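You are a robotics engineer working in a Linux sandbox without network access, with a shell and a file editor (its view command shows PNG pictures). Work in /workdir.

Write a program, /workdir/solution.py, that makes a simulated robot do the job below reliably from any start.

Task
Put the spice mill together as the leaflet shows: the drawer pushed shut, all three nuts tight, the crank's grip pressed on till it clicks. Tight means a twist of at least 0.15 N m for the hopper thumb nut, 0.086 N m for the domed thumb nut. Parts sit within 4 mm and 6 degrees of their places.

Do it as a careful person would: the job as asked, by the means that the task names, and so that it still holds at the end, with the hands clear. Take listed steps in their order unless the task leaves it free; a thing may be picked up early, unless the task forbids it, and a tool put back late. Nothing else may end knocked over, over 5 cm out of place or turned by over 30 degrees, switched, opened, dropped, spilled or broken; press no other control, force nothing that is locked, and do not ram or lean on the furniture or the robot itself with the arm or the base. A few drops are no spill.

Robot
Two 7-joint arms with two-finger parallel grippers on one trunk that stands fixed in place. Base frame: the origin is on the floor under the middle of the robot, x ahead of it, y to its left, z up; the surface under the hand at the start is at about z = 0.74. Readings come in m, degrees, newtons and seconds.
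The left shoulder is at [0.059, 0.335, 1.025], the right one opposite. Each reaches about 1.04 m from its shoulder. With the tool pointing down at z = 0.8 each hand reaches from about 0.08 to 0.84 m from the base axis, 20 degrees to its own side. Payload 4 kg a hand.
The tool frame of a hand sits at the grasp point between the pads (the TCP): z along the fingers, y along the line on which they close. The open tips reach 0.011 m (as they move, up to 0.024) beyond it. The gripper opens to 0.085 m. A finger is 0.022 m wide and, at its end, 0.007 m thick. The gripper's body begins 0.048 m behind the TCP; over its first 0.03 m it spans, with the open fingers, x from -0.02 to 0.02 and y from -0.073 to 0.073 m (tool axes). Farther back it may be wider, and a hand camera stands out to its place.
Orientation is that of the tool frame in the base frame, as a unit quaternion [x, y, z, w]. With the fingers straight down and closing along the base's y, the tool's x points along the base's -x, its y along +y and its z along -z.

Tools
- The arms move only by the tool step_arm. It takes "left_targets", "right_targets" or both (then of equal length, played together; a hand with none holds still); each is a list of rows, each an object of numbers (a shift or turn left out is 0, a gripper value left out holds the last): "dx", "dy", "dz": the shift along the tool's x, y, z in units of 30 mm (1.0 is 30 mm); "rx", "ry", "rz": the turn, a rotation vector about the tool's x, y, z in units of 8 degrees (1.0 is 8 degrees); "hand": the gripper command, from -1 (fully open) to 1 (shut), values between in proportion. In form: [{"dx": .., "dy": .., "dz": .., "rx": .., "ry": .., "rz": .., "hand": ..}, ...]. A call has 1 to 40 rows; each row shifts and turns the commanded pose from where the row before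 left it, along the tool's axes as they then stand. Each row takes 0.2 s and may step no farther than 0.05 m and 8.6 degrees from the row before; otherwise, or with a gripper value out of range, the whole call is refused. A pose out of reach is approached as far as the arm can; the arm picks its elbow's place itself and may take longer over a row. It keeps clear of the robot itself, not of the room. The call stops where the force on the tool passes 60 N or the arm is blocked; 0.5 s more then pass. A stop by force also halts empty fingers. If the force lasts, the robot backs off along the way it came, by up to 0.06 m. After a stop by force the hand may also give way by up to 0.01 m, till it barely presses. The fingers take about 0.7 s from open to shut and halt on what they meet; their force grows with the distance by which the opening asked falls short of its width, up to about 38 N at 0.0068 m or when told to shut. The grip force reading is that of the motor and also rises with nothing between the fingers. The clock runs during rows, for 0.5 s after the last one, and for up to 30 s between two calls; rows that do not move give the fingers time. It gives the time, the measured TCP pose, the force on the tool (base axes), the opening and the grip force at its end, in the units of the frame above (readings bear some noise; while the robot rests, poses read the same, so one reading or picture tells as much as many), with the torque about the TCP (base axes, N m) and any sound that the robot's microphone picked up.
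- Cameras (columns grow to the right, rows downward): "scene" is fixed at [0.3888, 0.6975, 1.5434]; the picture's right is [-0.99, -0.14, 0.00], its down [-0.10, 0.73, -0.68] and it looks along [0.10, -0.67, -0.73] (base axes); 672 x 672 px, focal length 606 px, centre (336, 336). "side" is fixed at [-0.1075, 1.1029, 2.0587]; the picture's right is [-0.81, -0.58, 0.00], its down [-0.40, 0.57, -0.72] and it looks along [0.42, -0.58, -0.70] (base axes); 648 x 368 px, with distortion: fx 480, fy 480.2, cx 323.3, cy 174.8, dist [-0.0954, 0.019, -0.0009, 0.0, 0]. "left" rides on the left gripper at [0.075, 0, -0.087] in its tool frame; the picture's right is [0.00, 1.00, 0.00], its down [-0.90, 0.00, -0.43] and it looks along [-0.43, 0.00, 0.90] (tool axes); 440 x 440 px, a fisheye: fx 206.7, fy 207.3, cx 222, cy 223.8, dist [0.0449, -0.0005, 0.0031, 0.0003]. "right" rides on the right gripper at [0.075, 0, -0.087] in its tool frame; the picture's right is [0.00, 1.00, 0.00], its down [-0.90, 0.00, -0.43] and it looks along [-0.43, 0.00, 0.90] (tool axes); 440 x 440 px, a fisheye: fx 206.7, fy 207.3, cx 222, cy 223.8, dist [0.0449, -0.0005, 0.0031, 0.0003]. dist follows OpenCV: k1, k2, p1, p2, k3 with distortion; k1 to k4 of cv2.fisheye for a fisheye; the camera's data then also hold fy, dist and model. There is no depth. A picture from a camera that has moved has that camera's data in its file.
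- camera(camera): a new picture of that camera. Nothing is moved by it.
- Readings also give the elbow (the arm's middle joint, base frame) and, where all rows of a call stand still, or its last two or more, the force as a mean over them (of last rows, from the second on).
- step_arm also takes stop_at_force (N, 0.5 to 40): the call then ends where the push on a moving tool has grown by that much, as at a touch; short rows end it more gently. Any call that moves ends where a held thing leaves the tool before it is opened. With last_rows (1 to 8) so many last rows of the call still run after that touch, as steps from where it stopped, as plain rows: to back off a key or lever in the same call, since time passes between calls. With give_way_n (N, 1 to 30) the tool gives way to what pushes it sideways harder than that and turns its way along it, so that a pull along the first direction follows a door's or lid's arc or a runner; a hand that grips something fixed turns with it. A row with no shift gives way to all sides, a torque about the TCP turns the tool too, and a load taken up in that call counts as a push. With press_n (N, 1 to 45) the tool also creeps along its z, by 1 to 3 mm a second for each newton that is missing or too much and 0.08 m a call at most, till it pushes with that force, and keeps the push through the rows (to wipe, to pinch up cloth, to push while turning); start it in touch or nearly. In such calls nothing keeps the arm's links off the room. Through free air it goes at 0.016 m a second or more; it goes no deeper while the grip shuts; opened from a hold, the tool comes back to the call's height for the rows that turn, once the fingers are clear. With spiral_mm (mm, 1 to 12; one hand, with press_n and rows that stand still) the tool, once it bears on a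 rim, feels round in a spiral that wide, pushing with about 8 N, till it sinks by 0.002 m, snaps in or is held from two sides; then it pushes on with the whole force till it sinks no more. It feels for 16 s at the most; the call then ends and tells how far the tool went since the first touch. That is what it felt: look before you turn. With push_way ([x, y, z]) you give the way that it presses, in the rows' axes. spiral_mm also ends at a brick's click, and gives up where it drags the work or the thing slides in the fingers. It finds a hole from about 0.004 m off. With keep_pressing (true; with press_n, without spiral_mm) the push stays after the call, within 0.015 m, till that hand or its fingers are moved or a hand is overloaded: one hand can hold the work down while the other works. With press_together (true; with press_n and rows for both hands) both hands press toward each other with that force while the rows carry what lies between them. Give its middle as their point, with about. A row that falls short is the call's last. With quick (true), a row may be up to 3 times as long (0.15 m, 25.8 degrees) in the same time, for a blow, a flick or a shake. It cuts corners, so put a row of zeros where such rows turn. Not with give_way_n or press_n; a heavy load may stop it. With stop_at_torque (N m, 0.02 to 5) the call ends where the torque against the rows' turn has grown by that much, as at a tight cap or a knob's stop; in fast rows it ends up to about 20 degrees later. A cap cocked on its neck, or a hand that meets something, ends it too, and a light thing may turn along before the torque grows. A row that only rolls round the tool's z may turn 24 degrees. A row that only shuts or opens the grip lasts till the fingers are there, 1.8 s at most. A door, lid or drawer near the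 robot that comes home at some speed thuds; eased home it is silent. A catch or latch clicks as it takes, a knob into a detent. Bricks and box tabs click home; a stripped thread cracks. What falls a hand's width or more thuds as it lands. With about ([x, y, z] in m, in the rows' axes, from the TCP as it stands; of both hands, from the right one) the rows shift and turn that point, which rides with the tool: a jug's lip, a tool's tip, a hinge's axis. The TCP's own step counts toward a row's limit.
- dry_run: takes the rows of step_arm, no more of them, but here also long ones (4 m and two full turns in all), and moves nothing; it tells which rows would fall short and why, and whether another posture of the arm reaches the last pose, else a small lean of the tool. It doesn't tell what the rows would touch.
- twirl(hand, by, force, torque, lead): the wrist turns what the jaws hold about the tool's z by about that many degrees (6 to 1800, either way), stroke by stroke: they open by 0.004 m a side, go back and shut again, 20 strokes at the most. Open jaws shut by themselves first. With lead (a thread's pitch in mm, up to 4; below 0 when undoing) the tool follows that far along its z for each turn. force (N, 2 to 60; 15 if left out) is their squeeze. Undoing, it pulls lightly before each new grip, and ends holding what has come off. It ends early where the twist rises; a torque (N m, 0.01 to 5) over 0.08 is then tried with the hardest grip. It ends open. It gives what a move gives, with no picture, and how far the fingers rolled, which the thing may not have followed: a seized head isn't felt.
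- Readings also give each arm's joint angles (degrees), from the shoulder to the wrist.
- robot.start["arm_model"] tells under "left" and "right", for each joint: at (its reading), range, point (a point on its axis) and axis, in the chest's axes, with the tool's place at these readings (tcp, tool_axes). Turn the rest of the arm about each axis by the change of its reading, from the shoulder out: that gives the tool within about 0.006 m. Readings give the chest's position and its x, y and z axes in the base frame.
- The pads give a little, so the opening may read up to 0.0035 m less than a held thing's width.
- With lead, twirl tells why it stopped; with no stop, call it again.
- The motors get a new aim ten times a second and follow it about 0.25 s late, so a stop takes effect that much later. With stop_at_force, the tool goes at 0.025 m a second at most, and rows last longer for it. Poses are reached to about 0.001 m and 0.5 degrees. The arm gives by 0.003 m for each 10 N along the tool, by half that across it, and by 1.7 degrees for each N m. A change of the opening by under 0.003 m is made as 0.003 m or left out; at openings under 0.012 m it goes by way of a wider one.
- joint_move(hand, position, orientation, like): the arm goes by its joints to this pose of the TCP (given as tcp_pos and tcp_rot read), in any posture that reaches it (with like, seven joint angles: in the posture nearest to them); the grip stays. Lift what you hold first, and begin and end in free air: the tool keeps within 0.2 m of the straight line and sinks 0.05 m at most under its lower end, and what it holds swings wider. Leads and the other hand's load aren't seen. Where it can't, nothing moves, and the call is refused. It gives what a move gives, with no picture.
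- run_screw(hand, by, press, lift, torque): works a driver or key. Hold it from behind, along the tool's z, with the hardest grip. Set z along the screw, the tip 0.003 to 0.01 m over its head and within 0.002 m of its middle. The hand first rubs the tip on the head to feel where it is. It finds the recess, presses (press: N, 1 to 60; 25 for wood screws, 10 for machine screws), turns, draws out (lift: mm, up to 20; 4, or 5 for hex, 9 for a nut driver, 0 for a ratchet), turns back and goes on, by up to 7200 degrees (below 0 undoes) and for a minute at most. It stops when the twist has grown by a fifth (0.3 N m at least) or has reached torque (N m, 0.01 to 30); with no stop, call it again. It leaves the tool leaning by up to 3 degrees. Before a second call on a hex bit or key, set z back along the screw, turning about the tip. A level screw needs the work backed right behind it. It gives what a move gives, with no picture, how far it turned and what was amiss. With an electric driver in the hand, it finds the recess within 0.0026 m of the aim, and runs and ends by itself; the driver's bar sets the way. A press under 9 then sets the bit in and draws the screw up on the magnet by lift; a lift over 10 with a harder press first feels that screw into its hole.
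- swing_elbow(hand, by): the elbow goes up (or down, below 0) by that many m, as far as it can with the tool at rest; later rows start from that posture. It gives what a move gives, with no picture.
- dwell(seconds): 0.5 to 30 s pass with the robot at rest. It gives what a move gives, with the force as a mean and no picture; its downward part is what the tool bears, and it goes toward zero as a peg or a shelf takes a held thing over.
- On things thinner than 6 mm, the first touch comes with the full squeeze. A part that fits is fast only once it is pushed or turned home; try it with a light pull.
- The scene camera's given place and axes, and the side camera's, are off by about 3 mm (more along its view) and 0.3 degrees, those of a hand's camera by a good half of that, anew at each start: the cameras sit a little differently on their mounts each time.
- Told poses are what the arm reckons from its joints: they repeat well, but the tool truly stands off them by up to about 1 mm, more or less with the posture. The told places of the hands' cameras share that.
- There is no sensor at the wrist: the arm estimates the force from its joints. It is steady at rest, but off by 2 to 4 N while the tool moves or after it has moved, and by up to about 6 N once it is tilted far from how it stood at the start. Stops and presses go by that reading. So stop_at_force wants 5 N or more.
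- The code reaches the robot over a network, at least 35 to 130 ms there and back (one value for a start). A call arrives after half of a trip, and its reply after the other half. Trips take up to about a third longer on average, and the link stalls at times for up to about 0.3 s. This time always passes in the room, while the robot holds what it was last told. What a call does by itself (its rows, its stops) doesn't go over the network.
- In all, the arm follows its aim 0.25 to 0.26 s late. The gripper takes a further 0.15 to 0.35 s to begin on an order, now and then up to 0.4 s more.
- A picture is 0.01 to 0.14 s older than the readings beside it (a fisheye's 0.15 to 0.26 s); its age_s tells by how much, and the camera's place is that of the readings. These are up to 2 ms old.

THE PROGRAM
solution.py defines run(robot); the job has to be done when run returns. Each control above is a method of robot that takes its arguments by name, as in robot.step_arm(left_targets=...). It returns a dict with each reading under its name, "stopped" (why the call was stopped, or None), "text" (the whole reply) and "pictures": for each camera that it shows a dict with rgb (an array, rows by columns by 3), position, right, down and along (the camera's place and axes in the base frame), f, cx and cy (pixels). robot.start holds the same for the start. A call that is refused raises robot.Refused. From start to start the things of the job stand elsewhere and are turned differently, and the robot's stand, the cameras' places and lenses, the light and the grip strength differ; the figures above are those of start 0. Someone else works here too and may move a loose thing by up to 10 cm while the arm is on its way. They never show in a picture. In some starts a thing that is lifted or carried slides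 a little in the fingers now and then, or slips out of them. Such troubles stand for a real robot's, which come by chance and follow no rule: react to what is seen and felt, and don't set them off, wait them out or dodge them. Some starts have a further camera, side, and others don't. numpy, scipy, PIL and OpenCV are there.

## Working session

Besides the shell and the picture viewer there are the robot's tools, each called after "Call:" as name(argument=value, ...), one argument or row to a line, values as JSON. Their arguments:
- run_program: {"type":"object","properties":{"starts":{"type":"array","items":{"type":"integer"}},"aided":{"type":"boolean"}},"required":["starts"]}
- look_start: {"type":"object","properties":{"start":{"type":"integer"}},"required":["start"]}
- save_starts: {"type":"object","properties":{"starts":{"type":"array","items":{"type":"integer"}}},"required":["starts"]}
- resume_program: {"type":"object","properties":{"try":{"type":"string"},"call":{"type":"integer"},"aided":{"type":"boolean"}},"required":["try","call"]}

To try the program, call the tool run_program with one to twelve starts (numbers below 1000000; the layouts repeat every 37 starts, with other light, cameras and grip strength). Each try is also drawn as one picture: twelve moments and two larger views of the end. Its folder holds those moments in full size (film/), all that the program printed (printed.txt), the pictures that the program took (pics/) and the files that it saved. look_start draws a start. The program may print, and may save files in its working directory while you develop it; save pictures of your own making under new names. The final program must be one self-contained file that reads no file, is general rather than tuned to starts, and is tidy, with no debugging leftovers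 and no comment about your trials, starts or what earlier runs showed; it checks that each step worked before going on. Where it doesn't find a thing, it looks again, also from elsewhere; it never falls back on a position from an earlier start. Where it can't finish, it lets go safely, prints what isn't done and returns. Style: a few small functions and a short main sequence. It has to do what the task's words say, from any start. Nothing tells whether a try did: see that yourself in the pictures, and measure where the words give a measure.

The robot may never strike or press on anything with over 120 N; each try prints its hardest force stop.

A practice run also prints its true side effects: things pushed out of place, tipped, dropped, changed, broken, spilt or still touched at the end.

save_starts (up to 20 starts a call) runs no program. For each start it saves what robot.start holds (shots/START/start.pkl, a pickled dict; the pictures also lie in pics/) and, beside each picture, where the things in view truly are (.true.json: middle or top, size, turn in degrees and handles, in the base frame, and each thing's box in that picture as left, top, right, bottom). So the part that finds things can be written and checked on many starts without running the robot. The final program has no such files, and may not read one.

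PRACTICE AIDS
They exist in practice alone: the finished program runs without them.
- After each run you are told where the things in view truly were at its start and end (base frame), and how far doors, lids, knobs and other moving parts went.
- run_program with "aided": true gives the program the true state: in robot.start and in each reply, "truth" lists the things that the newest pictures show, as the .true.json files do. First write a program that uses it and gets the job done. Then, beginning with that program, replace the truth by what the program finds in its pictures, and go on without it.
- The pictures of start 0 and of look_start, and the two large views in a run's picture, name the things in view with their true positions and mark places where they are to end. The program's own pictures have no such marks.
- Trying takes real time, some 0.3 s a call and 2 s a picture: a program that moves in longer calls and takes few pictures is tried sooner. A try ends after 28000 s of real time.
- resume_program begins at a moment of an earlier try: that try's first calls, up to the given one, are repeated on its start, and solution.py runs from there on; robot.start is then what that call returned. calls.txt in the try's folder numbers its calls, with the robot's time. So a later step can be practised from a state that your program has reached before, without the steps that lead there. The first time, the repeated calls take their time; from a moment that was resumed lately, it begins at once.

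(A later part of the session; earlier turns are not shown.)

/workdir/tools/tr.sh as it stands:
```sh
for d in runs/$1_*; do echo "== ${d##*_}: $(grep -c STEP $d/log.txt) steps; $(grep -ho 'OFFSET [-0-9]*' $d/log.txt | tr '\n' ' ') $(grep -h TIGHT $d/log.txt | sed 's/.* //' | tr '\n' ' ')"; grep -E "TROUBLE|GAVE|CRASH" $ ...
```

```bash
cd /workdir; bash tools/tr.sh 044; ls runs | tail -14; grep -nE "twirl|press_n" runs/044_*112/calllog.txt | cut -c1-420 | sed -n 1,40p
```

```text
== start111: 13 steps;  2143.0 2143.0 2191.0952327561363 
1 200 the domed nut is not where it was [place_case, set_aside, pick, come_down, sight]
== start112: 10 steps;  7006.0 2145.0 
2 331 the first nut did not get tight [fit_nut, tighten]
10 563 there is no way to take hold of the crank [fit_crank, mount, fetch, set_aside]
1 [1072 2778s] GAVE UP set the crank on
== start113: 13 steps;  2151.0 2151.0 2169.012548660865 
1 449 the domed nut slipped out of the fingers [fit_dome, mount, lower, go, follow, check_load]
1 498 the domed nut is not where it was [fit_dome, mount, fetch, pick, come_down, sight]
== start115: 13 steps;  2575.0 2128.0 2144.572909228443 
== start116: 13 steps;  2128.0 2134.0 2167.944661620003 
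== start117: 13 steps;  2129.0 2155.0 2120.910529663889 
== start118: 13 steps;  2602.0 3691.0 2201.2965799701033 
1 418 the second nut did not get tight [fit_nut, tighten]
== start120: 13 steps;  2156.0 2138.0 2182.1556302364716 
== start121: 13 steps;  2161.0 2141.0 2192.50300684745 
1 317 the second nut is not where it was [fit_nut, mount, fetch, pick, come_down, sight]
== start127: 13 steps;  2154.0 2114.0 2202.1419148596765 
1 153 the case slipped out of the fingers [place_case, put_down, go, follow, check_load]
1 158 the left hand did not get to its goal: None [survey, tour_board, tour, go]
1 256 the case slipped out of the fingers [place_case, put_down, go, follow, check_load]
1 261 the left hand did not get to its goal: None [survey, tour_board, tour, go]
2 376 the case slipped out of the fingers [place_case, put_down, go, follow, check_load]
1 631 the fingers did not close on the ring [mount, fetch, set_aside, pick]
1 924 the case is not where it was [fit_nut, mount, lower, sight]
== start128: 13 steps;  2197.0 2147.0 2178.337147425042 
== start130: 13 steps;  2123.0 2132.0 2202.4238277700174 
042_start77
043_start77
044_start111
044_start112
044_start113
044_start115
044_start116
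044_start117
044_start118
044_start120
044_start121
044_start127
044_start128
044_start130
150:193 326.3 step_arm {'left_targets': 3, 'press_n': 8, 'spiral_mm': 3} p=[519.7 128.8 847.7] w=42.0 F=[1.1, -2.4, 5.0] T=[0.27, 0.03, -0.11] j=[  8  41 -25  91  21  52 -10]  [('the left tool went since the first touch', [-0.0041, -0.0004, -0.0046])]
168:218 370.5 step_arm {'left_targets': 3, 'press_n': 8, 'spiral_mm': 3} p=[525.1 127.2 901.7] w=10.4 F=[-3.6, -0.2, 7.6] T=[0.19, 0.13, 0.14] j=[  9  37 -24  86  16  61  -6]  [('the left tool went since the first touch', [0.0021, -0.0003, -0.0018])]
170:220 382.4 step_arm {'left_targets': 3, 'press_n': 8, 'spiral_mm': 3} p=[529.9 131.3 885.8] w=10.4 F=[-1.6, -1.4, -0.6] T=[0.06, 0.1, 0.03] j=[  8  39 -24  86  16  60  -5] stopped in row 3 (left hand): it sank and bears again, or is held from two sides; the commanded pose is now the measured one [('the left tool went since the first touch', [0.0042, 0.0039, -0.0156])]
192:249 438.3 step_arm {'right_targets': 3, 'press_n': 8, 'spiral_mm': 3} p=[530.6 129.7 914.7] w=20.8 F=[-1.2, 1.3, 6.5] T=[-0.1, -0.1, 0.04] j=[ 41  55  -9  42   7  82 -35]  [('the right tool went since the first touch', [0.002, -0.001, 0.0])]
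196:254 459.3 step_arm {'right_targets': 3, 'press_n': 8, 'spiral_mm': 3} p=[529.1 128.3 914.7] w=20.8 F=[0.1, 0.5, 6.3] T=[0.17, 0.03, -0.03] j=[ 42  55  -8  44   7  82 -34]  [('the right tool went since the first touch', [0.0, -0.0024, 0.0002])]
200:259 480.8 step_arm {'right_targets': 3, 'press_n': 8, 'spiral_mm': 3} p=[529.7 128.3 914.7] w=20.8 F=[-0.1, 1.3, 6.5] T=[0.08, -0.03, -0.04] j=[ 42  55  -8  42   6  82 -34]  [('the right tool went since the first touch', [0.0006, -0.0026, 0.0003])]
204:264 501.9 step_arm {'right_targets': 3, 'press_n': 8, 'spiral_mm': 3} p=[529.2 128.  914.9] w=20.8 F=[0.6, 0.3, 7.1] T=[0.24, 0.15, 0.0] j=[ 42  55  -7  43   6  82 -34]  [('the right tool went since the first touch', [0.0002, -0.0027, 0.0003])]
208:269 518.2 step_arm {'right_targets': 3, 'press_n': 8, 'spiral_mm': 3} p=[527.1 129.8 879.1] w=20.8 F=[-0.5, -0.3, 0.7] T=[0.08, -0.24, 0.18] j=[ 42  57  -7  45   5  79 -33] stopped in row 3 (right hand): it sank and bears again, or is held from two sides; the commanded pose is now the measured one [('the right tool went since the first touch', [-0.0026, -0.0005, -0.0238])]
236:307 565.0 step_arm {'right_targets': 6, 'press_n': 4} p=[451.8 111.9 859.2] w=21.6 F=[-0.6, -1.7, 2.5] T=[0.1, 0.14, 0.21] j=[ 47  47  -2  70   2  63 -51]  
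237:308 611.4 twirl {'hand': 'right', 'by': 580, 'lead': 1.0, 'force': 15, 'torque': 0.2} p=[451.1 112.  857.8] w=33.6 F=[-0.2, -0.8, 0.6] T=[0.22, 0.03, 0.11] j=[ 53  48  10  69  -8  64 -84]  [('fingers rolled', 580.0), ('strokes', 5)]
239:310 657.9 twirl {'hand': 'right', 'by': 580, 'lead': 1.0, 'force': 15, 'torque': 0.2} p=[451.2 112.  857.9] w=33.6 F=[0.0, -0.4, 1.4] T=[0.09, 0.0, 0.09] j=[  58   48   20   70  -17   64 -118]  [('fingers rolled', 580.0), ('strokes', 5)]
241:312 703.5 twirl {'hand': 'right', 'by': 580, 'lead': 1.0, 'force': 15, 'torque': 0.2} p=[451.1 112.2 856.1] w=32.8 F=[-1.1, -0.8, 0.9] T=[0.34, -0.06, 0.09] j=[  63   49   30   71  -25   65 -154]  [('fingers rolled', 580.0), ('strokes', 4)]
243:314 753.5 twirl {'hand': 'right', 'by': 580, 'lead': 1.0, 'force': 15, 'torque': 0.2} p=[451.7 112.4 855. ] w=32.8 F=[-0.2, -0.7, 0.6] T=[0.06, 0.07, 0.09] j=[ 47  48  -2  70   1  63 -38] the twist at the wrist rose to the torque asked for [('fingers rolled', 383.0), ('strokes', 5)]
245:316 816.1 twirl {'hand': 'right', 'by': 580, 'lead': 1.0, 'force': 15, 'torque': 0.2} p=[449.9 113.2 854.9] w=32.8 F=[-0.8, -0.4, 1.2] T=[0.09, -0.11, 0.03] j=[ 49  48   0  70   0  63 -44] the twist at the wrist rose to the torque asked for [('fingers rolled', 538.0), ('strokes', 6)]
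247:318 829.5 twirl {'hand': 'right', 'by': 580, 'lead': 1.0, 'force': 15, 'torque': 0.2} p=[451.1 112.8 855. ] w=32.8 F=[-0.4, 0.0, -0.3] T=[0.02, -0.06, -0.05] j=[ 52  48   8  70  -7  63 -70] the twist at the wrist rose to the torque asked for [('fingers rolled', 22.0), ('strokes', 2)]
249:320 842.7 twirl {'hand': 'right', 'by': 580, 'lead': 1.0, 'force': 15, 'torque': 0.2} p=[452.6 111.9 855.3] w=32.8 F=[-0.3, -0.4, -0.3] T=[0.08, 0.09, 0.14] j=[ 56  48  15  70 -12  64 -95] the twist at the wrist rose to the torque asked for [('fingers rolled', 21.0), ('strokes', 2)]
251:322 884.1 twirl {'hand': 'right', 'by': 580, 'lead': 1.0, 'force': 15, 'torque': 0.2} p=[451.9 112.9 855.3] w=32.8 F=[0.1, -1.9, 0.3] T=[0.34, 0.12, 0.04] j=[ 45  48  -7  69   5  63 -19] the twist at the wrist rose to the torque asked for [('fingers rolled', 260.0), ('strokes', 4)]
253:324 928.8 twirl {'hand': 'right', 'by': 580, 'lead': 1.0, 'force': 15, 'torque': 0.2} p=[452.  113.4 855.8] w=32.8 F=[-0.7, -1.6, 0.3] T=[0.33, -0.18, 0.13] j=[ 45  48  -6  69   5  64 -22] the twist at the wrist rose to the torque asked for [('fingers rolled', 173.0), ('strokes', 7)]
255:326 956.2 twirl {'hand': 'right', 'by': 580, 'lead': 1.0, 'force': 15, 'torque': 0.2} p=[451.9 113.1 855.3] w=32.8 F=[-0.1, -1.5, 0.6] T=[0.08, 0.04, 0.03] j=[ 46  48  -6  69   5  64 -22] the twist at the wrist rose to the torque asked for [('fingers rolled', 170.0), ('strokes', 4)]
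257:328 992.9 twirl {'hand': 'right', 'by': 580, 'lead': 1.0, 'force': 15, 'torque': 0.2} p=[451.6 112.7 855.4] w=32.8 F=[0.0, -1.0, 0.6] T=[0.1, 0.02, 0.15] j=[ 49  48   2  69  -2  63 -50] the twist at the wrist rose to the torque asked for [('fingers rolled', 210.0), ('strokes', 5)]
259:330 1028.2 twirl {'hand': 'right', 'by': 580, 'lead': 1.0, 'force': 15, 'torque': 0.2} p=[451.6 112.9 855.7] w=32.8 F=[-0.8, 0.1, 0.8] T=[-0.12, -0.18, 0.12] j=[ 46  48  -5  69   4  63 -25] the twist at the wrist rose to the torque asked for [('fingers rolled', 132.0), ('strokes', 5)]
321:405 1136.9 step_arm {'left_targets': 6, 'press_n': 4} p=[451.2 113.3 852. ] w=21.6 F=[-0.4, -1.1, 3.4] T=[0.15, 0.21, -0.01] j=[ 29  32   0 102   0  45   6]  
322:406 1149.7 twirl {'hand': 'left', 'by': 580, 'lead': 1.0, 'force': 15, 'torque': 0.2} p=[450.7 113.7 851.8] w=33.6 F=[-0.5, -2.2, 0.5] T=[0.32, 0.06, 0.01] j=[ 24  32  -7 102   6  46  28] the twist at the wrist rose to the torque asked for [('fingers rolled', 22.0), ('strokes', 2)]
324:408 1171.5 twirl {'hand': 'left', 'by': 580, 'lead': 1.0, 'force': 15, 'torque': 0.2} p=[450.9 113.4 854.7] w=32.8 F=[-0.2, -2.0, -1.5] T=[0.33, 0.04, -0.21] j=[ 12  35 -26 102  20  48  81] the twist at the wrist rose to the torque asked for [('fingers rolled', 58.0), ('strokes', 4)]
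326:410 1242.8 twirl {'hand': 'left', 'by': 580, 'lead': 1.0, 'force': 15, 'torque': 0.2} p=[452.3 113.8 856.3] w=32.8 F=[-0.8, -0.9, 0.6] T=[0.15, 0.08, 0.05] j=[ -6  45 -57 101  44  58 148]  [('fingers rolled', 413.0), ('strokes', 9)]
328:412 1276.0 twirl {'hand': 'left', 'by': 580, 'lead': 1.0, 'force': 15, 'torque': 0.2} p=[451.3 113.3 855.4] w=32.8 F=[-2.8, -1.3, 0.5] T=[0.14, -0.17, -0.09] j=[  6  37 -35 101  27  50  79] the twist at the wrist rose to the torque asked for [('fingers rolled', 70.0), ('strokes', 4)]
330:414 1292.3 twirl {'hand': 'left', 'by': 580, 'lead': 1.0, 'force': 15, 'torque': 0.2} p=[451.8 114.4 854.8] w=32.8 F=[-2.0, -2.9, 1.2] T=[0.42, -0.12, 0.05] j=[  6  37 -35 101  27  50  79] the twist at the wrist rose to the torque asked for [('fingers rolled', 59.0), ('strokes', 2)]
332:416 1308.4 twirl {'hand': 'left', 'by': 580, 'lead': 1.0, 'force': 15, 'torque': 0.2} p=[450.6 113.6 855. ] w=32.8 F=[-0.5, -1.3, -0.5] T=[0.19, 0.07, 0.0] j=[  6  37 -35 102  27  50  77] the twist at the wrist rose to the torque asked for [('fingers rolled', 59.0), ('strokes', 2)]
334:418 1342.2 twirl {'hand': 'left', 'by': 580, 'lead': 1.0, 'force': 15, 'torque': 0.2} p=[450.7 113.4 855.8] w=32.8 F=[-1.0, -2.1, 0.2] T=[0.28, -0.01, -0.11] j=[ 16  34 -19 101  14  48  30] the twist at the wrist rose to the torque asked for [('fingers rolled', 112.0), ('strokes', 5)]
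336:420 1410.2 twirl {'hand': 'left', 'by': 580, 'lead': 1.0, 'force': 15, 'torque': 0.2} p=[451.9 114.5 855.4] w=32.8 F=[-0.9, -2.8, -1.6] T=[0.55, -0.02, 0.0] j=[  2  39 -42 101  32  52  46] the twist at the wrist rose to the torque asked for [('fingers rolled', 364.0), ('strokes', 10)]
338:422 1425.4 twirl {'hand': 'left', 'by': 580, 'lead': 1.0, 'force': 15, 'torque': 0.2} p=[453.  113.3 855.7] w=32.8 F=[-1.3, -1.8, -2.0] T=[0.16, -0.04, -0.13] j=[  7  36 -33 101  25  50  24] the twist at the wrist rose to the torque asked for [('fingers rolled', 31.0), ('strokes', 2)]
340:424 1453.0 twirl {'hand': 'left', 'by': 580, 'lead': 1.0, 'force': 15, 'torque': 0.2} p=[452.3 115.2 855.3] w=33.6 F=[-1.2, -1.7, -0.4] T=[0.45, -0.09, 0.1] j=[  9  36 -30 102  23  49  27] the twist at the wrist rose to the torque asked for [('fingers rolled', 171.0), ('strokes', 4)]
342:426 1489.6 twirl {'hand': 'left', 'by': 580, 'lead': 1.0, 'force': 15, 'torque': 0.2} p=[452.6 114.3 856.1] w=32.8 F=[-0.4, -1.4, -0.5] T=[0.29, 0.03, -0.07] j=[ 13  34 -23 101  17  48  18] the twist at the wrist rose to the torque asked for [('fingers rolled', 161.0), ('strokes', 5)]
344:428 1549.3 twirl {'hand': 'left', 'by': 580, 'lead': 1.0, 'force': 15, 'torque': 0.2} p=[452.6 113.5 855.2] w=33.2 F=[0.2, -1.5, -0.3] T=[0.34, 0.18, 0.03] j=[ 10  36 -30 101  24  50  54]  [('fingers rolled', 580.0), ('strokes', 7)]
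386:480 1625.3 step_arm {'right_targets': 6, 'press_n': 4} p=[453.4 114.3 852. ] w=22.0 F=[0.4, -3.4, 2.3] T=[0.46, -0.08, 0.18] j=[ 49  48   1  69  -1  63 -63]  
387:481 1637.4 twirl {'hand': 'right', 'by': 580, 'lead': 1.0, 'force': 15, 'torque': 0.2} p=[453.4 114.  852. ] w=33.6 F=[-1.6, -2.2, 0.9] T=[0.41, -0.43, 0.04] j=[ 51  48   6  69  -4  63 -79] the twist at the wrist rose to the torque asked for [('fingers rolled', 17.0), ('strokes', 2)]
389:483 1672.0 twirl {'hand': 'right', 'by': 580, 'lead': 1.0, 'force': 15, 'torque': 0.2} p=[452.8 114.8 855.4] w=32.8 F=[0.0, -1.5, 0.1] T=[0.4, -0.02, 0.06] j=[ 45  49  -8  68   6  64 -29] the twist at the wrist rose to the torque asked for [('fingers rolled', 114.0), ('strokes', 5)]
391:485 1713.2 twirl {'hand': 'right', 'by': 580, 'lead': 1.0, 'force': 15, 'torque': 0.2} p=[452.4 114.7 855.9] w=32.8 F=[-0.4, -2.4, 0.7] T=[0.58, -0.07, 0.05] j=[ 33  53 -34  68  29  68  76] the twist at the wrist rose to the torque asked for [('fingers rolled', 232.0), ('strokes', 5)]
393:487 1757.0 twirl {'hand': 'right', 'by': 580, 'lead': 1.0, 'force': 15, 'torque': 0.2} p=[453.2 115.1 854.4] w=32.8 F=[-0.3, -1.6, 0.5] T=[0.39, -0.22, 0.07] j=[  57   48   17   70  -14   64 -105] the twist at the wrist rose to the torque asked for [('fingers rolled', 379.0), ('strokes', 6)]
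395:489 1788.6 twirl {'hand': 'right', 'by': 580, 'lead': 1.0, 'force': 15, 'torque': 0.2} p=[453.5 115.6 855.3] w=32.8 F=[0.7, -1.6, 0.7] T=[0.34, 0.07, 0.07] j=[ 43  49 -12  68  10  64  -3] the twist at the wrist rose to the torque asked for [('fingers rolled', 58.0), ('strokes', 4)]
```

```bash
cd /workdir; sed -n 228,262p runs/044_start112/calllog.txt | cut -c1-260 | sed "s/'hand': //; s/'lead': 1.0, 'force': 15, //"; grep -nE "^\[(2[89]|3[0-9]|4[0-9]|5[0-6])[0-9] " runs/044_start112/log.txt | cut -c1-170 | head -70
```

```text
297 555.0 step_arm {'right_targets': 1} p=[451.8 113.1 910.6] w=36.0 F=[-0.1, -0.5, 1.0] T=[0.18, -0.01, 0.0] j=[ 40  46 -17  64  13  72   2]  
298 dry 'every row is in reach'
299 556.4 step_arm {'right_targets': 4} p=[451.  113.6 910.1] w=36.0 F=[-0.3, -0.3, 2.6] T=[0.11, -0.13, -0.07] j=[ 44  45 -10  65   8  70 -25]  
300 557.2 joint_move {'right'} p=[451.8 112.4 910.2] w=36.0 F=[-1.3, -0.8, 1.5] T=[0.21, -0.25, -0.05] j=[ 43  45 -10  65   8  70 -25]  
302 559.1 step_arm {'right_targets': 3} p=[452.  112.  882.1] w=36.0 F=[-0.4, -1.1, 0.6] T=[0.14, 0.1, 0.05] j=[ 44  47 -10  67   8  67 -25]  
304 561.4 step_arm {'right_targets': 5, 'stop_at_force': 7} p=[451.4 112.  860.7] w=36.0 F=[-0.2, -0.2, -0.1] T=[0.18, 0.03, -0.01] j=[ 44  48 -10  69   8  64 -25]  
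305 562.2 joint_move {'right'} p=[451.5 112.1 861. ] w=36.0 F=[-0.3, -0.3, -0.2] T=[0.18, 0.02, -0.01] j=[ 44  48 -10  69   8  64 -25]  
306 563.3 step_arm {'right_targets': 1} p=[451.6 112.2 860.2] w=21.6 F=[-0.2, -0.7, -0.1] T=[0.25, 0.07, 0.0] j=[ 44  48 -10  69   8  64 -25]  
307 565.0 step_arm {'right_targets': 6, 'press_n': 4} p=[451.8 111.9 859.2] w=21.6 F=[-0.6, -1.7, 2.5] T=[0.1, 0.14, 0.21] j=[ 47  47  -2  70   2  63 -51]  
308 611.4 twirl {'right', 'by': 580, 'torque': 0.2} p=[451.1 112.  857.8] w=33.6 F=[-0.2, -0.8, 0.6] T=[0.22, 0.03, 0.11] j=[ 53  48  10  69  -8  64 -84]  [('fingers rolled', 580.0), ('strokes', 5)]
309 612.1 joint_move {'right'} p=[452.3 113.  859.5] w=33.6 F=[-0.2, -0.6, -0.2] T=[0.21, 0.05, 0.11] j=[ 53  48  10  69  -8  64 -84]  
310 657.9 twirl {'right', 'by': 580, 'torque': 0.2} p=[451.2 112.  857.9] w=33.6 F=[0.0, -0.4, 1.4] T=[0.09, 0.0, 0.09] j=[  58   48   20   70  -17   64 -118]  [('fingers rolled', 580.0), ('strokes', 5)]
311 658.6 joint_move {'right'} p=[452.  112.5 856.7] w=33.6 F=[-0.2, 0.0, 1.1] T=[0.03, -0.01, 0.18] j=[  59   48   20   70  -17   64 -119]  
312 703.5 twirl {'right', 'by': 580, 'torque': 0.2} p=[451.1 112.2 856.1] w=32.8 F=[-1.1, -0.8, 0.9] T=[0.34, -0.06, 0.09] j=[  63   49   30   71  -25   65 -154]  [('fingers rolled', 580.0), ('strokes', 4)]
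313 704.2 joint_move {'right'} p=[451.7 112.5 855.5] w=32.8 F=[-1.4, -1.1, 0.9] T=[0.23, -0.09, 0.12] j=[  63   50   30   70  -25   66 -154]  
314 753.5 twirl {'right', 'by': 580, 'torque': 0.2} p=[451.7 112.4 855. ] w=32.8 F=[-0.2, -0.7, 0.6] T=[0.06, 0.07, 0.09] j=[ 47  48  -2  70   1  63 -38] the twist at the wrist rose to the torque asked for [('fingers rolled', 
315 754.2 joint_move {'right'} p=[451.7 112.4 855. ] w=32.8 F=[-0.3, -0.8, 0.6] T=[0.07, 0.05, 0.08] j=[ 47  48  -2  70   1  63 -38]  
316 816.1 twirl {'right', 'by': 580, 'torque': 0.2} p=[449.9 113.2 854.9] w=32.8 F=[-0.8, -0.4, 1.2] T=[0.09, -0.11, 0.03] j=[ 49  48   0  70   0  63 -44] the twist at the wrist rose to the torque asked for [('fingers rolled',
317 816.9 joint_move {'right'} p=[452.2 112.1 855. ] w=32.8 F=[-0.8, -0.2, 0.6] T=[0.03, -0.1, 0.09] j=[ 49  48   0  70   0  63 -44]  
318 829.5 twirl {'right', 'by': 580, 'torque': 0.2} p=[451.1 112.8 855. ] w=32.8 F=[-0.4, 0.0, -0.3] T=[0.02, -0.06, -0.05] j=[ 52  48   8  70  -7  63 -70] the twist at the wrist rose to the torque asked for [('fingers rolled'
319 830.2 joint_move {'right'} p=[451.9 112.  854.8] w=32.8 F=[-0.4, 0.1, -0.1] T=[-0.01, -0.03, -0.06] j=[ 52  48   8  70  -7  63 -70]  
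320 842.7 twirl {'right', 'by': 580, 'torque': 0.2} p=[452.6 111.9 855.3] w=32.8 F=[-0.3, -0.4, -0.3] T=[0.08, 0.09, 0.14] j=[ 56  48  15  70 -12  64 -95] the twist at the wrist rose to the torque asked for [('fingers rolled',
321 843.5 joint_move {'right'} p=[451.9 113.  855.3] w=32.8 F=[-0.4, -0.2, -0.3] T=[0.1, 0.07, 0.11] j=[ 56  48  15  70 -12  64 -95]  
322 884.1 twirl {'right', 'by': 580, 'torque': 0.2} p=[451.9 112.9 855.3] w=32.8 F=[0.1, -1.9, 0.3] T=[0.34, 0.12, 0.04] j=[ 45  48  -7  69   5  63 -19] the twist at the wrist rose to the torque asked for [('fingers rolled', 2
323 884.9 joint_move {'right'} p=[451.8 112.9 855.3] w=32.8 F=[0.1, -1.8, 0.3] T=[0.33, 0.14, 0.02] j=[ 45  48  -7  69   5  63 -19]  
324 928.8 twirl {'right', 'by': 580, 'torque': 0.2} p=[452.  113.4 855.8] w=32.8 F=[-0.7, -1.6, 0.3] T=[0.33, -0.18, 0.13] j=[ 45  48  -6  69   5  64 -22] the twist at the wrist rose to the torque asked for [('fingers rolled',
325 929.6 joint_move {'right'} p=[451.7 112.  854.6] w=32.8 F=[-0.9, -1.2, 0.4] T=[0.25, -0.14, 0.14] j=[ 45  48  -6  69   5  63 -22]  
326 956.2 twirl {'right', 'by': 580, 'torque': 0.2} p=[451.9 113.1 855.3] w=32.8 F=[-0.1, -1.5, 0.6] T=[0.08, 0.04, 0.03] j=[ 46  48  -6  69   5  64 -22] the twist at the wrist rose to the torque asked for [('fingers rolled', 
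327 957.0 joint_move {'right'} p=[451.9 113.1 855.4] w=32.8 F=[-0.2, -1.5, 0.8] T=[0.06, 0.02, 0.01] j=[ 46  48  -6  69   5  64 -22]  
328 992.9 twirl {'right', 'by': 580, 'torque': 0.2} p=[451.6 112.7 855.4] w=32.8 F=[0.0, -1.0, 0.6] T=[0.1, 0.02, 0.15] j=[ 49  48   2  69  -2  63 -50] the twist at the wrist rose to the torque asked for [('fingers rolled', 21
329 993.6 joint_move {'right'} p=[451.6 112.7 855.4] w=32.8 F=[0.0, -0.7, 0.7] T=[0.07, 0.03, 0.17] j=[ 49  48   2  69  -2  63 -50]  
330 1028.2 twirl {'right', 'by': 580, 'torque': 0.2} p=[451.6 112.9 855.7] w=32.8 F=[-0.8, 0.1, 0.8] T=[-0.12, -0.18, 0.12] j=[ 46  48  -5  69   4  63 -25] the twist at the wrist rose to the torque asked for [('fingers rolled'
331 1029.0 joint_move {'right'} p=[452.3 111.9 854.9] w=32.8 F=[-0.8, 0.0, 1.1] T=[-0.09, -0.15, 0.19] j=[ 46  48  -5  69   4  63 -25]  
332 1030.1 step_arm {'right_targets': 1} p=[451.8 112.9 854.6] w=42.8 F=[-0.8, -0.1, 1.1] T=[-0.03, -0.17, 0.18] j=[ 46  48  -5  69   4  63 -25]  
333 1031.7 step_arm {'right_targets': 5} p=[451.7 112.5 895.2] w=42.8 F=[-1.2, -0.8, -0.4] T=[0.29, -0.25, -0.09] j=[ 46  45  -6  66   4  68 -25]  
122:[283 537s] in hand first nut [ 0. -0. -0.] [ 0. -0.  0.] support 0.54 65 w 21.6 
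123:[285 538s] in hand first nut [-0.   0.  -0.1] [ 0. -0. -0.] support 0.71 65 w 21.6 
124:[289 542s] in hand first nut [-0.   0.   0.2] [-0. -0.  0.] support 0.70 65 w 21.6 
125:[289 542s] confirm case 0.83 moved [-0.1 -0.2 -0. ] 0.0  
126:[291 544s] in hand first nut [-0.  -0.   0.1] [ 0. -0.  0.] support 0.66 65 w 21.6 
127:[291 544s] confirm case 0.78 moved [-0.6  0.1 -0. ] 0.0  
128:[293 548s] sink first nut 0.7
129:[293 548s] leave first nut at [0.2 0.4 0.7] yaw -0.2 tilt 0.2
130:[296 551s] confirm case 0.78 moved [0.1 0.3 0. ] 0.1  
131:[296 551s] left first nut credit 0.84 
132:[301 557s] confirm first nut 0.69 moved [ 0.9 -0.6 -0. ] 0.0  
133:[303 559s] confirm first nut 0.69 moved [-0.5  0.1  0. ] 0.0  
134:[331 1029s] TROUBLE the first nut did not get tight ['fit_nut', 'tighten']
136:[375 1077s] sheet board [525.6 149.4 740. ] yaw 0.2 tilt 0.0 0.71
137:[375 1077s] confirm case 0.63 moved [ 0.7 -3.7  0. ] 3.5  
138:[375 1077s] confirm grip 0.77 moved [-0.   0.  -0.3] 1.0  
139:[375 1077s] confirm domed nut 0.86 moved [-0.3  0.5  0. ] 0.0  
140:[375 1077s] confirm crank 0.85 moved [-0.3  0.2  0. ] 0.1  
141:[375 1077s] confirm second nut 0.43 moved [0. 0. 0.] 0.0  FAILED
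142:[375 1077s] search second nut [744.2 114.6 740. ] yaw 0.0 tilt 0.0 0.71  [array([744.2, 114.6, 740. ])]
143:[394 1116s] closer second nut [744.6 114.3 740. ] yaw -0.0 tilt 0.0 0.54 
144:[399 1129s] confirm first nut 0.83 moved [ 0.1 -1.   0. ] 0.0  
145:[401 1131s] confirm first nut 0.77 moved [-0.1 -0.1  0. ] 0.0  
146:[429 1550s] TROUBLE the first nut did not get tight ['fit_nut', 'tighten']
148:[469 1593s] sheet board [525.8 149.5 740. ] yaw 0.2 tilt 0.0 0.70
149:[469 1593s] confirm case 0.20 moved [0. 0. 0.] 0.0  FAILED
150:[469 1593s] confirm grip 0.71 moved [-0.1 -0.  -0.4] 0.3  
151:[469 1593s] confirm domed nut 0.80 moved [ 0.3 -0.8  0. ] 0.0  
152:[469 1593s] confirm crank 0.79 moved [ 0.2 -0.2  0. ] 0.1  
153:[469 1593s] confirm second nut 0.68 moved [-0.3  0.3 -0. ] 0.0  
154:[469 1593s] search case [527.3  94.3 752. ] yaw 119.3 tilt 0.0 0.59  
155:[474 1617s] confirm first nut 0.81 moved [ 0.9 -0.6 -0. ] 0.0  
156:[476 1619s] confirm first nut 0.79 moved [-0.   0.1  0. ] 0.0  
157:[499 1883s] TIGHT first nut 7006.0
158:[499 1883s] checkpoint 08
159:[499 1883s] STEP tighten the second hopper nut
160:[499 1883s] pick second nut left [744.3 114.6 740. ] yaw 165.0 tilt 0.0
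161:[508 1901s] confirm second nut 0.67 moved [-0.2 -0.   0. ] 0.0  
162:[510 1903s] confirm second nut 0.66 moved [-0.  -0.1  0. ] 0.0  
163:[514 1908s] in hand second nut [-0.5 -0.   0. ] [ 0. -0. -0.] support 0.51 64 w 21.2 
164:[516 1909s] in hand second nut [-0. -0. -0.] [ 0. -0.  0.] support 0.67 64 w 21.2 
165:[520 1914s] in hand second nut [ 0.   0.  -0.2] [ 0. -0. -0.] support 0.72 64 w 21.2 
166:[520 1914s] confirm case 0.71 moved [0.7 0.3 0. ] 0.8  
167:[522 1916s] in hand second nut [ 0.   0.  -0.1] [0. 0. 0.] support 0.68 64 w 21.2 
168:[522 1916s] confirm case 0.74 moved [-0.1 -0.2  0. ] 0.3  
169:[525 1923s] sink second nut -0.1
170:[525 1923s] leave second nut at [ 2.6  2.  -0.1] yaw 0.0 tilt 0.2
171:[528 1926s] confirm case 0.68 moved [-2.   0.4  0. ] 0.3  
172:[528 1926s] left second nut credit 0.88 
173:[533 1932s] confirm second nut 0.90 moved [-0.6 -0.5  0. ] 0.0  
174:[535 1933s] confirm second nut 0.91 moved [-0.1 -0.1  0. ] 0.0  
175:[550 2143s] TIGHT second nut 2145.0
176:[550 2143s] checkpoint 09
177:[550 2143s] STEP set the crank on
178:[555 2147s] confirm case 0.82 moved [-0.4 -0.4  0. ] 0.6  
179:[555 2147s] reseat spindle [ 0.9  0.3 66. ] yaw -0.0 tilt 0.0 support 0.42 136 
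180:[563 2156s] confirm case 0.82 moved [-0.1  0.1  0. ] 0.0  
181:[563 2156s] reseat spindle [ 0.4  0.7 66. ] yaw 45.0 tilt 0.0 support 0.54 128 
182:[563 2156s] plan_move crank NONE 3s
183:[563 2156s] TROUBLE there is no way to take hold of the crank ['fit_crank', 'mount', 'fetch', 'set_aside']
```

```bash
cd /workdir; cat tools/twirls.py; cat tools/events.py | head -40; ls runs/044_start112 | grep -v pkl
```

```text
import sys,re,glob
for d in sorted(glob.glob(f'/workdir/runs/{sys.argv[1]}_*')):
    out=[];last=-9
    for c in open(d+'/calllog.txt'):
        if ' twirl ' in c:
            n=int(c.split()[0]); r=re.search(r"rolled', ([-\d.]+)",c)
            out.append(('| ' if n>last+3 else '')+(r.group(1)[:-2] if r else '?')+('T' if 'torque asked' in c else 'r' if 'twist' in c else '')+(' heard' if 'heard' in c else '')); last=n
    print(d.split('_')[-1],*out)
# things that jumped between two pictures without being held, and slips with their outcome
import sys; sys.path.insert(0,'/workdir/tools')
from dev import *
from sv import NAMES
for d in sorted(sum([glob.glob(f'/workdir/runs/{r}_*') for r in sys.argv[1:]],[])):
    log=open(d+'/log.txt').read(); calls={int(c.split()[0]):c for c in open(d+'/calllog.txt')}
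    picks=[(int(n),NAMES[t]) for n,t in re.findall(r'\[(\d+) \d+s\] pick (.*?) (?:left|right)',log)]
    slips=[(int(n),NAMES[t]) for n,t in re.findall(r'\[(\d+) \d+s\] TROUBLE the (.*?) slipped',log)]
    last={}; out=[]
    for f in sorted(glob.glob(d+'/v*.pkl')):
        n=int(f[-8:-4]); v=pickle.load(open(f,'rb')); T=[t for t in v['truth'] or [] if t['name'] in NAMES.values() and abs(t['centre'][1])<.56]
        for t in T:
            k=t['name']; c=np.array(t['centre'])*1000
            if k=='hopper thumb nut': continue
            if k in last:
                m,c0,tl,held=last[k]; s=[a for a,b in slips if m<=a<=n and b==k]
                if s: out.append(f"slip {k.split()[-1]} z{re.search(r'p=.\s*\S+\s+\S+\s+(\d+)',calls[s[0]]).group(1)} went {np.hypot(*(c-c0)[:2]):.0f} tilt {tl}>{t['tilt']}")
                elif np.hypot(*(c-c0)[:2])>15 and not held and not (v['held'] and NAMES[v['held']]==k) and not (k=='mill drawer' and abs(c[2]-782)<2):
                    out.append(f"JUMP {k.split()[-1]} {m}-{n} by {np.hypot(*(c-c0)[:2]):.0f} z{c[2]:.0f} (going for {[b.split()[-1] for a,b in picks if a<n][-1:]})")
            last[k]=n,c,t['tilt'],bool(v['held']) and NAMES[v['held']]==k
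    print(d[14:],'; '.join(out[:7]))
calllog.txt
calls.txt
film
film.png
log.txt
pics
printed.txt
solution.py
```

```bash
cd /workdir; python3 tools/twirls.py 044 | cut -c1-230; ls runs | cut -c1-3 | uniq -c | tail -14 | tr '\n' ' '; echo; for r in 036 037 038 039; do echo $r; python3 tools/twirls.py $r 2>/dev/null | cut -c1-200; done
```

```text
start111 | 580 580 580 402T 1T | 580 580 580 401T 2T | 580 580 580 | 284T 2T
start112 | 580 580 580 383T 538T 22T 21T 260T 173T 170T 210T 132T | 22T 58T 413 70T 59T 59T 112T 364T 31T 171T 161T 580 | 17T 114T 232T 379T 58T 411T 22T 22T 2T | 580 580 580 403T 2T
start113 | 580 580 580 409T 2T | 580 580 580 409T 2T | 580 580 580 | 387T 9T
start115 | 580 580 580 389T 402T 22T 22T 0T | 580 580 580 386T 2T | 580 580 580 | 378T 12T
start116 | 580 580 580 386T 2T | 580 580 580 392T 2T | 580 580 580 | 293T 2T
start117 | 580 580 580 389T 0T | 580 580 580 413T 2T | 580 580 580 | 312T 2T
start118 | 580 580 580 405T 150T 22T 32T 192T 59T 2T | 580 580 580 412T 262T 171T 171T 171T 50T 30T 30T 88T | 392T 172T 2T | 580 580 580 | 422T 2T
start120 | 580 580 580 414T 2T | 580 580 580 396T 2T | 580 580 580 | 324T 2T
start121 | 580 580 580 419T 2T | 580 580 580 400T 1T | 580 580 580 | 51T 2T
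start127 | 580 580 580 413T 1T | 580 580 580 372T 2T | 580 580 580 | 61T 2T
start128 | 580 580 580 396T 59T 2T | 580 580 580 405T 2T | 580 580 580 | 263T 2T
start130 | 580 580 580 383T 0T | 580 580 580 391T 1T | 580 580 580 | 61T 2T
      1 031       1 032       1 033       1 034       1 035       1 036       1 037      12 038       1 039       1 040       1 041       1 042       1 043      12 044 
036
start35 | -400 300 | -440 300
037
start35 | -460 100 | 0
038
start100 | 580 580 580 419T 2T | 580 580 580 403T 2T | 580 580 580 | 53T 2T
start103 | 580 580 580 396T 1T | 580 580 580 390T 2T | 580 580 580 | 38T 2T
start105
start107 | 580 580 580 403T 1T | 580 580 580 388T 1T | 580 580 580 | 51T 3T
start74
start76
start77 | 580 580 580 393T 1T | 580 580 580 389T 1T | 580 580 580 | 27T 2T
start82 | 580 580 580 402T 2T | 580 580 580 405T 2T | 580 580 580 | 41T 3T
start90
start91
start95 | 580 580 580 391T 2T | 580 580 580 421T 1T | 580 580 580 | 28T 2T
start98 | 580 580 580 399T 0T | 580 580 580 412T 0T | 580 580 580 | 37T 2T
039
start77 | 580 580 580 300 | 2T 2T | 2T
```

```bash
cd /workdir; for s in 111 113 115 116 117 118 120 121 127 128 130; do echo == $s; grep -E "'press_n': 18" runs/044_start$s/calllog.txt | sed "s/_targets//; s/'press_n': 18//; s/step_arm //" | cut -c1-250; done; tail -30 runs/044_start111/printed.txt | cut -c1-300
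```

```text
== 111
718 1687.0 {'right': 6, } p=[551.5 122.6 916.9] w=23.3 F=[-2.7, -3.2, 17.2] T=[0.13, 0.2, 0.05] j=[ 37  58 -21  38  18  86  85]  
719 1693.4 {'right': 22, , 'stop_at_torque': 0.3} p=[551.4 122.6 915.6] w=23.3 F=[0.7, -2.5, -1.2] T=[0.45, 0.11, 0.1] j=[ 45  57   8  38  -6  85 -70] stopped in row 19 (right hand): the torque grew by the amount asked; the commanded pose is now the 
800 1862.5 {'left': 8, } p=[542.  207.4 940.4] w=0.0 F=[-3.1, 1.9, 18.4] T=[0.13, -0.33, 0.05] j=[  8  31 -10  86   6  64   2]  [('heard', 'snap')]
== 113
604 1469.5 {'right': 6, } p=[530.3 144.3 917.7] w=23.1 F=[-1.8, -0.8, 17.3] T=[-0.24, 0.01, -0.11] j=[ 33  63 -50  37  44  90  68]  
605 1471.6 {'right': 22, , 'stop_at_torque': 0.3} p=[529.3 145.  915. ] w=23.1 F=[-0.5, 2.4, 1.5] T=[-0.28, 0.01, -0.07] j=[ 34  62 -44  38  38  89  36] stopped in row 7 (right hand): the torque grew by the amount asked; the commanded pose is now the
686 1645.7 {'left': 8, } p=[514.1 228.9 939. ] w=0.0 F=[-2.5, 2.6, 17.1] T=[0.1, -0.45, 0.0] j=[ -4  29 -26  92  14  62  -6]  [('heard', 'snap')]
== 115
539 1453.8 {'left': 6, } p=[562.8   0.  916.1] w=23.2 F=[-2.5, 1.1, 15.9] T=[0.08, -0.01, 0.06] j=[ 56  52  53  63 -40  81 -46]  
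540 1455.4 {'left': 22, , 'stop_at_torque': 0.3} p=[563.2  -0.1 914.5] w=23.2 F=[0.7, 0.0, 0.3] T=[-0.13, -0.01, -0.02] j=[ 54  51  49  63 -37  80 -33] stopped in row 5 (left hand): the torque grew by the amount asked; the commanded pose is now the m
642 1673.2 {'right': 8, } p=[606.3 -74.7 938. ] w=0.0 F=[-1.7, -2.2, 17.5] T=[-0.02, -0.42, 0.05] j=[ 17  46 -18  60  13  76  -4]  [('heard', 'snap')]
== 116
507 1317.2 {'left': 6, } p=[598.4  22.8 918.1] w=23.2 F=[-1.4, 2.1, 16.4] T=[-0.03, 0.39, -0.2] j=[ 52  56  59  58 -46  86 -48]  
508 1322.6 {'left': 22, , 'stop_at_torque': 0.3} p=[598.3  21.4 915.8] w=23.2 F=[0.2, 0.6, 1.0] T=[0.02, 0.32, -0.1] j=[ 41  50  27  57 -21  78  72] stopped in row 16 (left hand): the torque grew by the amount asked; the commanded pose is now the mea
610 1540.0 {'right': 8, } p=[639.5 -53.2 939.2] w=0.0 F=[-0.8, -0.5, 18.4] T=[-0.38, -0.11, 0.2] j=[ 19  52 -18  46  14  82  -5]  [('heard', 'snap')]
== 117
489 1266.2 {'right': 6, } p=[566.9  30.2 918.4] w=24.0 F=[-3.0, -0.5, 16.7] T=[-0.27, 0.1, 0.05] j=[ 15  61 -63  54  52  88  57]  
490 1269.2 {'right': 22, , 'stop_at_torque': 0.3} p=[566.9  30.1 914.5] w=24.0 F=[2.4, 1.0, 2.1] T=[-0.07, 0.32, 0.04] j=[ 17  56 -49  55  40  82  -6] stopped in row 10 (right hand): the torque grew by the amount asked; the commanded pose is now the 
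570 1424.2 {'left': 8, } p=[610.6 105.2 939.5] w=0.0 F=[2.8, 1.6, 17.7] T=[-0.1, 0.56, 0.1] j=[ 15  44 -16  62  12  75   1]  [('heard', 'snap')]
== 118
582 1813.4 {'left': 6, } p=[579.1 -14.5 916.1] w=24.1 F=[-3.4, 1.6, 17.0] T=[0.05, 0.14, -0.07] j=[ 40  49  16  56 -12  76 -82]  
583 1816.2 {'left': 22, , 'stop_at_torque': 0.3} p=[579.6 -13.7 909.6] w=23.4 F=[-2.3, 0.4, -1.3] T=[0.2, -0.06, 0.01] j=[ 37  49   8  56  -6  75 -48] stopped in row 7 (left hand): the torque grew by the amount asked; the commanded pose is now the me
655 1965.4 {'right': 8, } p=[615.3 -91.3 940. ] w=0.0 F=[1.5, -3.5, 18.0] T=[0.1, 0.41, -0.01] j=[20 45 -6 59  4 75 14]  [('heard', 'snap')]
== 120
504 1294.7 {'left': 6, } p=[549.7 -22.1 918.9] w=23.9 F=[-4.6, 2.7, 17.8] T=[0.02, 0.22, 0.08] j=[ 58  53  54  63 -41  82 -47]  
505 1298.9 {'left': 22, , 'stop_at_torque': 0.3} p=[550.  -21.  915.4] w=23.9 F=[-1.7, 0.0, 0.7] T=[0.09, 0.07, 0.14] j=[ 46  47  24  62 -19  74  57] stopped in row 15 (left hand): the torque grew by the amount asked; the commanded pose is now the me
== 121
529 1348.4 {'right': 6, } p=[534.1 138.7 918.9] w=23.6 F=[-2.3, -2.1, 18.0] T=[-0.14, 0.28, 0.0] j=[ 32  63 -50  38  43  90  70]  
530 1355.0 {'right': 22, , 'stop_at_torque': 0.3} p=[533.7 140.3 917.3] w=23.2 F=[-3.1, -3.1, 18.3] T=[0.22, 0.13, -0.07] j=[  41   57  -13   39   11   84 -119]  
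537 1365.8 {'right': 6, } p=[534.2 139.5 918.1] w=23.2 F=[-1.4, -0.5, 18.2] T=[-0.18, 0.27, -0.08] j=[ 33  62 -47  37  41  90  80]  
538 1373.5 {'right': 22, , 'stop_at_torque': 0.3} p=[534.1 139.9 916.4] w=23.2 F=[-0.8, 0.9, 16.3] T=[-0.2, 0.07, 0.02] j=[  42   57  -11   39    9   84 -109]  
618 1523.6 {'left': 8, } p=[576.7 213.5 941.2] w=0.0 F=[0.8, 0.5, 17.6] T=[0.13, 0.2, -0.09] j=[ 8 34 -9 79  6 66 10]  [('heard', 'snap')]
== 127
1155 2486.8 {'left': 6, } p=[597.5  44.6 919.6] w=23.9 F=[-5.6, 2.0, 18.1] T=[-0.09, -0.21, 0.06] j=[ 52  55  60  61 -46  85 -45]  
1156 2493.0 {'left': 22, , 'stop_at_torque': 0.3} p=[596.9  43.9 916.3] w=23.7 F=[-5.2, 3.0, 16.6] T=[-0.01, 0.16, 0.01] j=[ 32  46  10  60  -7  74 133]  
1163 2504.2 {'left': 6, } p=[597.8  44.8 918.2] w=23.1 F=[-4.7, 1.5, 18.0] T=[0.12, -0.06, -0.06] j=[ 53  58  68  61 -52  88 -66]  
1164 2510.5 {'left': 22, , 'stop_at_torque': 0.3} p=[597.1  43.8 915.9] w=23.1 F=[-5.7, 2.1, 18.3] T=[0.02, 0.04, -0.04] j=[ 36  47  19  61 -14  74 113]  
1313 2725.3 {'right': 8, } p=[637.  -30.2 939.5] w=0.0 F=[-1.1, 0.9, 17.6] T=[-0.29, -0.09, 0.05] j=[26 53 -5 43  4 83  7]  [('heard', 'snap')]
== 128
483 1276.1 {'right': 6, } p=[534.4  94.1 918.1] w=23.2 F=[-0.5, -1.4, 18.3] T=[-0.18, 0.28, 0.03] j=[ 24  60 -56  49  46  87  61]  
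484 1282.9 {'right': 22, , 'stop_at_torque': 0.3} p=[533.4  95.9 915.9] w=23.2 F=[-1.5, 0.8, 4.5] T=[-0.35, -0.08, 0.03] j=[ 35  52 -19  50  15  78 -99] stopped in row 21 (right hand): the torque grew by the amount asked; the commanded pose is now th
565 1453.7 {'left': 8, } p=[577.3 169.4 940.7] w=0.0 F=[0.6, -0.3, 18.0] T=[0.08, 0.21, 0.2] j=[ 12  36 -10  76   6  68   6]  [('heard', 'snap')]
== 130
540 1395.0 {'left': 6, } p=[603.5  41.  919.6] w=23.2 F=[-4.5, 1.3, 17.4] T=[-0.05, -0.02, 0.01] j=[ 51  56  61  59 -47  86 -47]  
541 1402.2 {'left': 22, , 'stop_at_torque': 0.3} p=[603.5  40.9 918.3] w=23.2 F=[-4.1, 0.4, 17.5] T=[0.24, -0.14, 0.16] j=[ 33  48  12  58  -9  75 132]  
548 1413.9 {'left': 6, } p=[603.7  40.8 918.9] w=24.0 F=[-3.4, -0.7, 17.6] T=[0.21, -0.09, 0.04] j=[ 51  58  64  59 -50  88 -68]  
549 1420.1 {'left': 22, , 'stop_at_torque': 0.3} p=[603.9  40.7 917.9] w=24.0 F=[-2.1, 0.4, 15.6] T=[0.06, -0.08, 0.02] j=[ 34  48  16  58 -12  75 112]  
622 1554.0 {'right': 8, } p=[639.3 -38.5 940.2] w=0.0 F=[0.9, -1.6, 18.2] T=[0.0, 0.07, -0.07] j=[24 52 -7 44  6 82  9]  [('heard', 'snap')]
```

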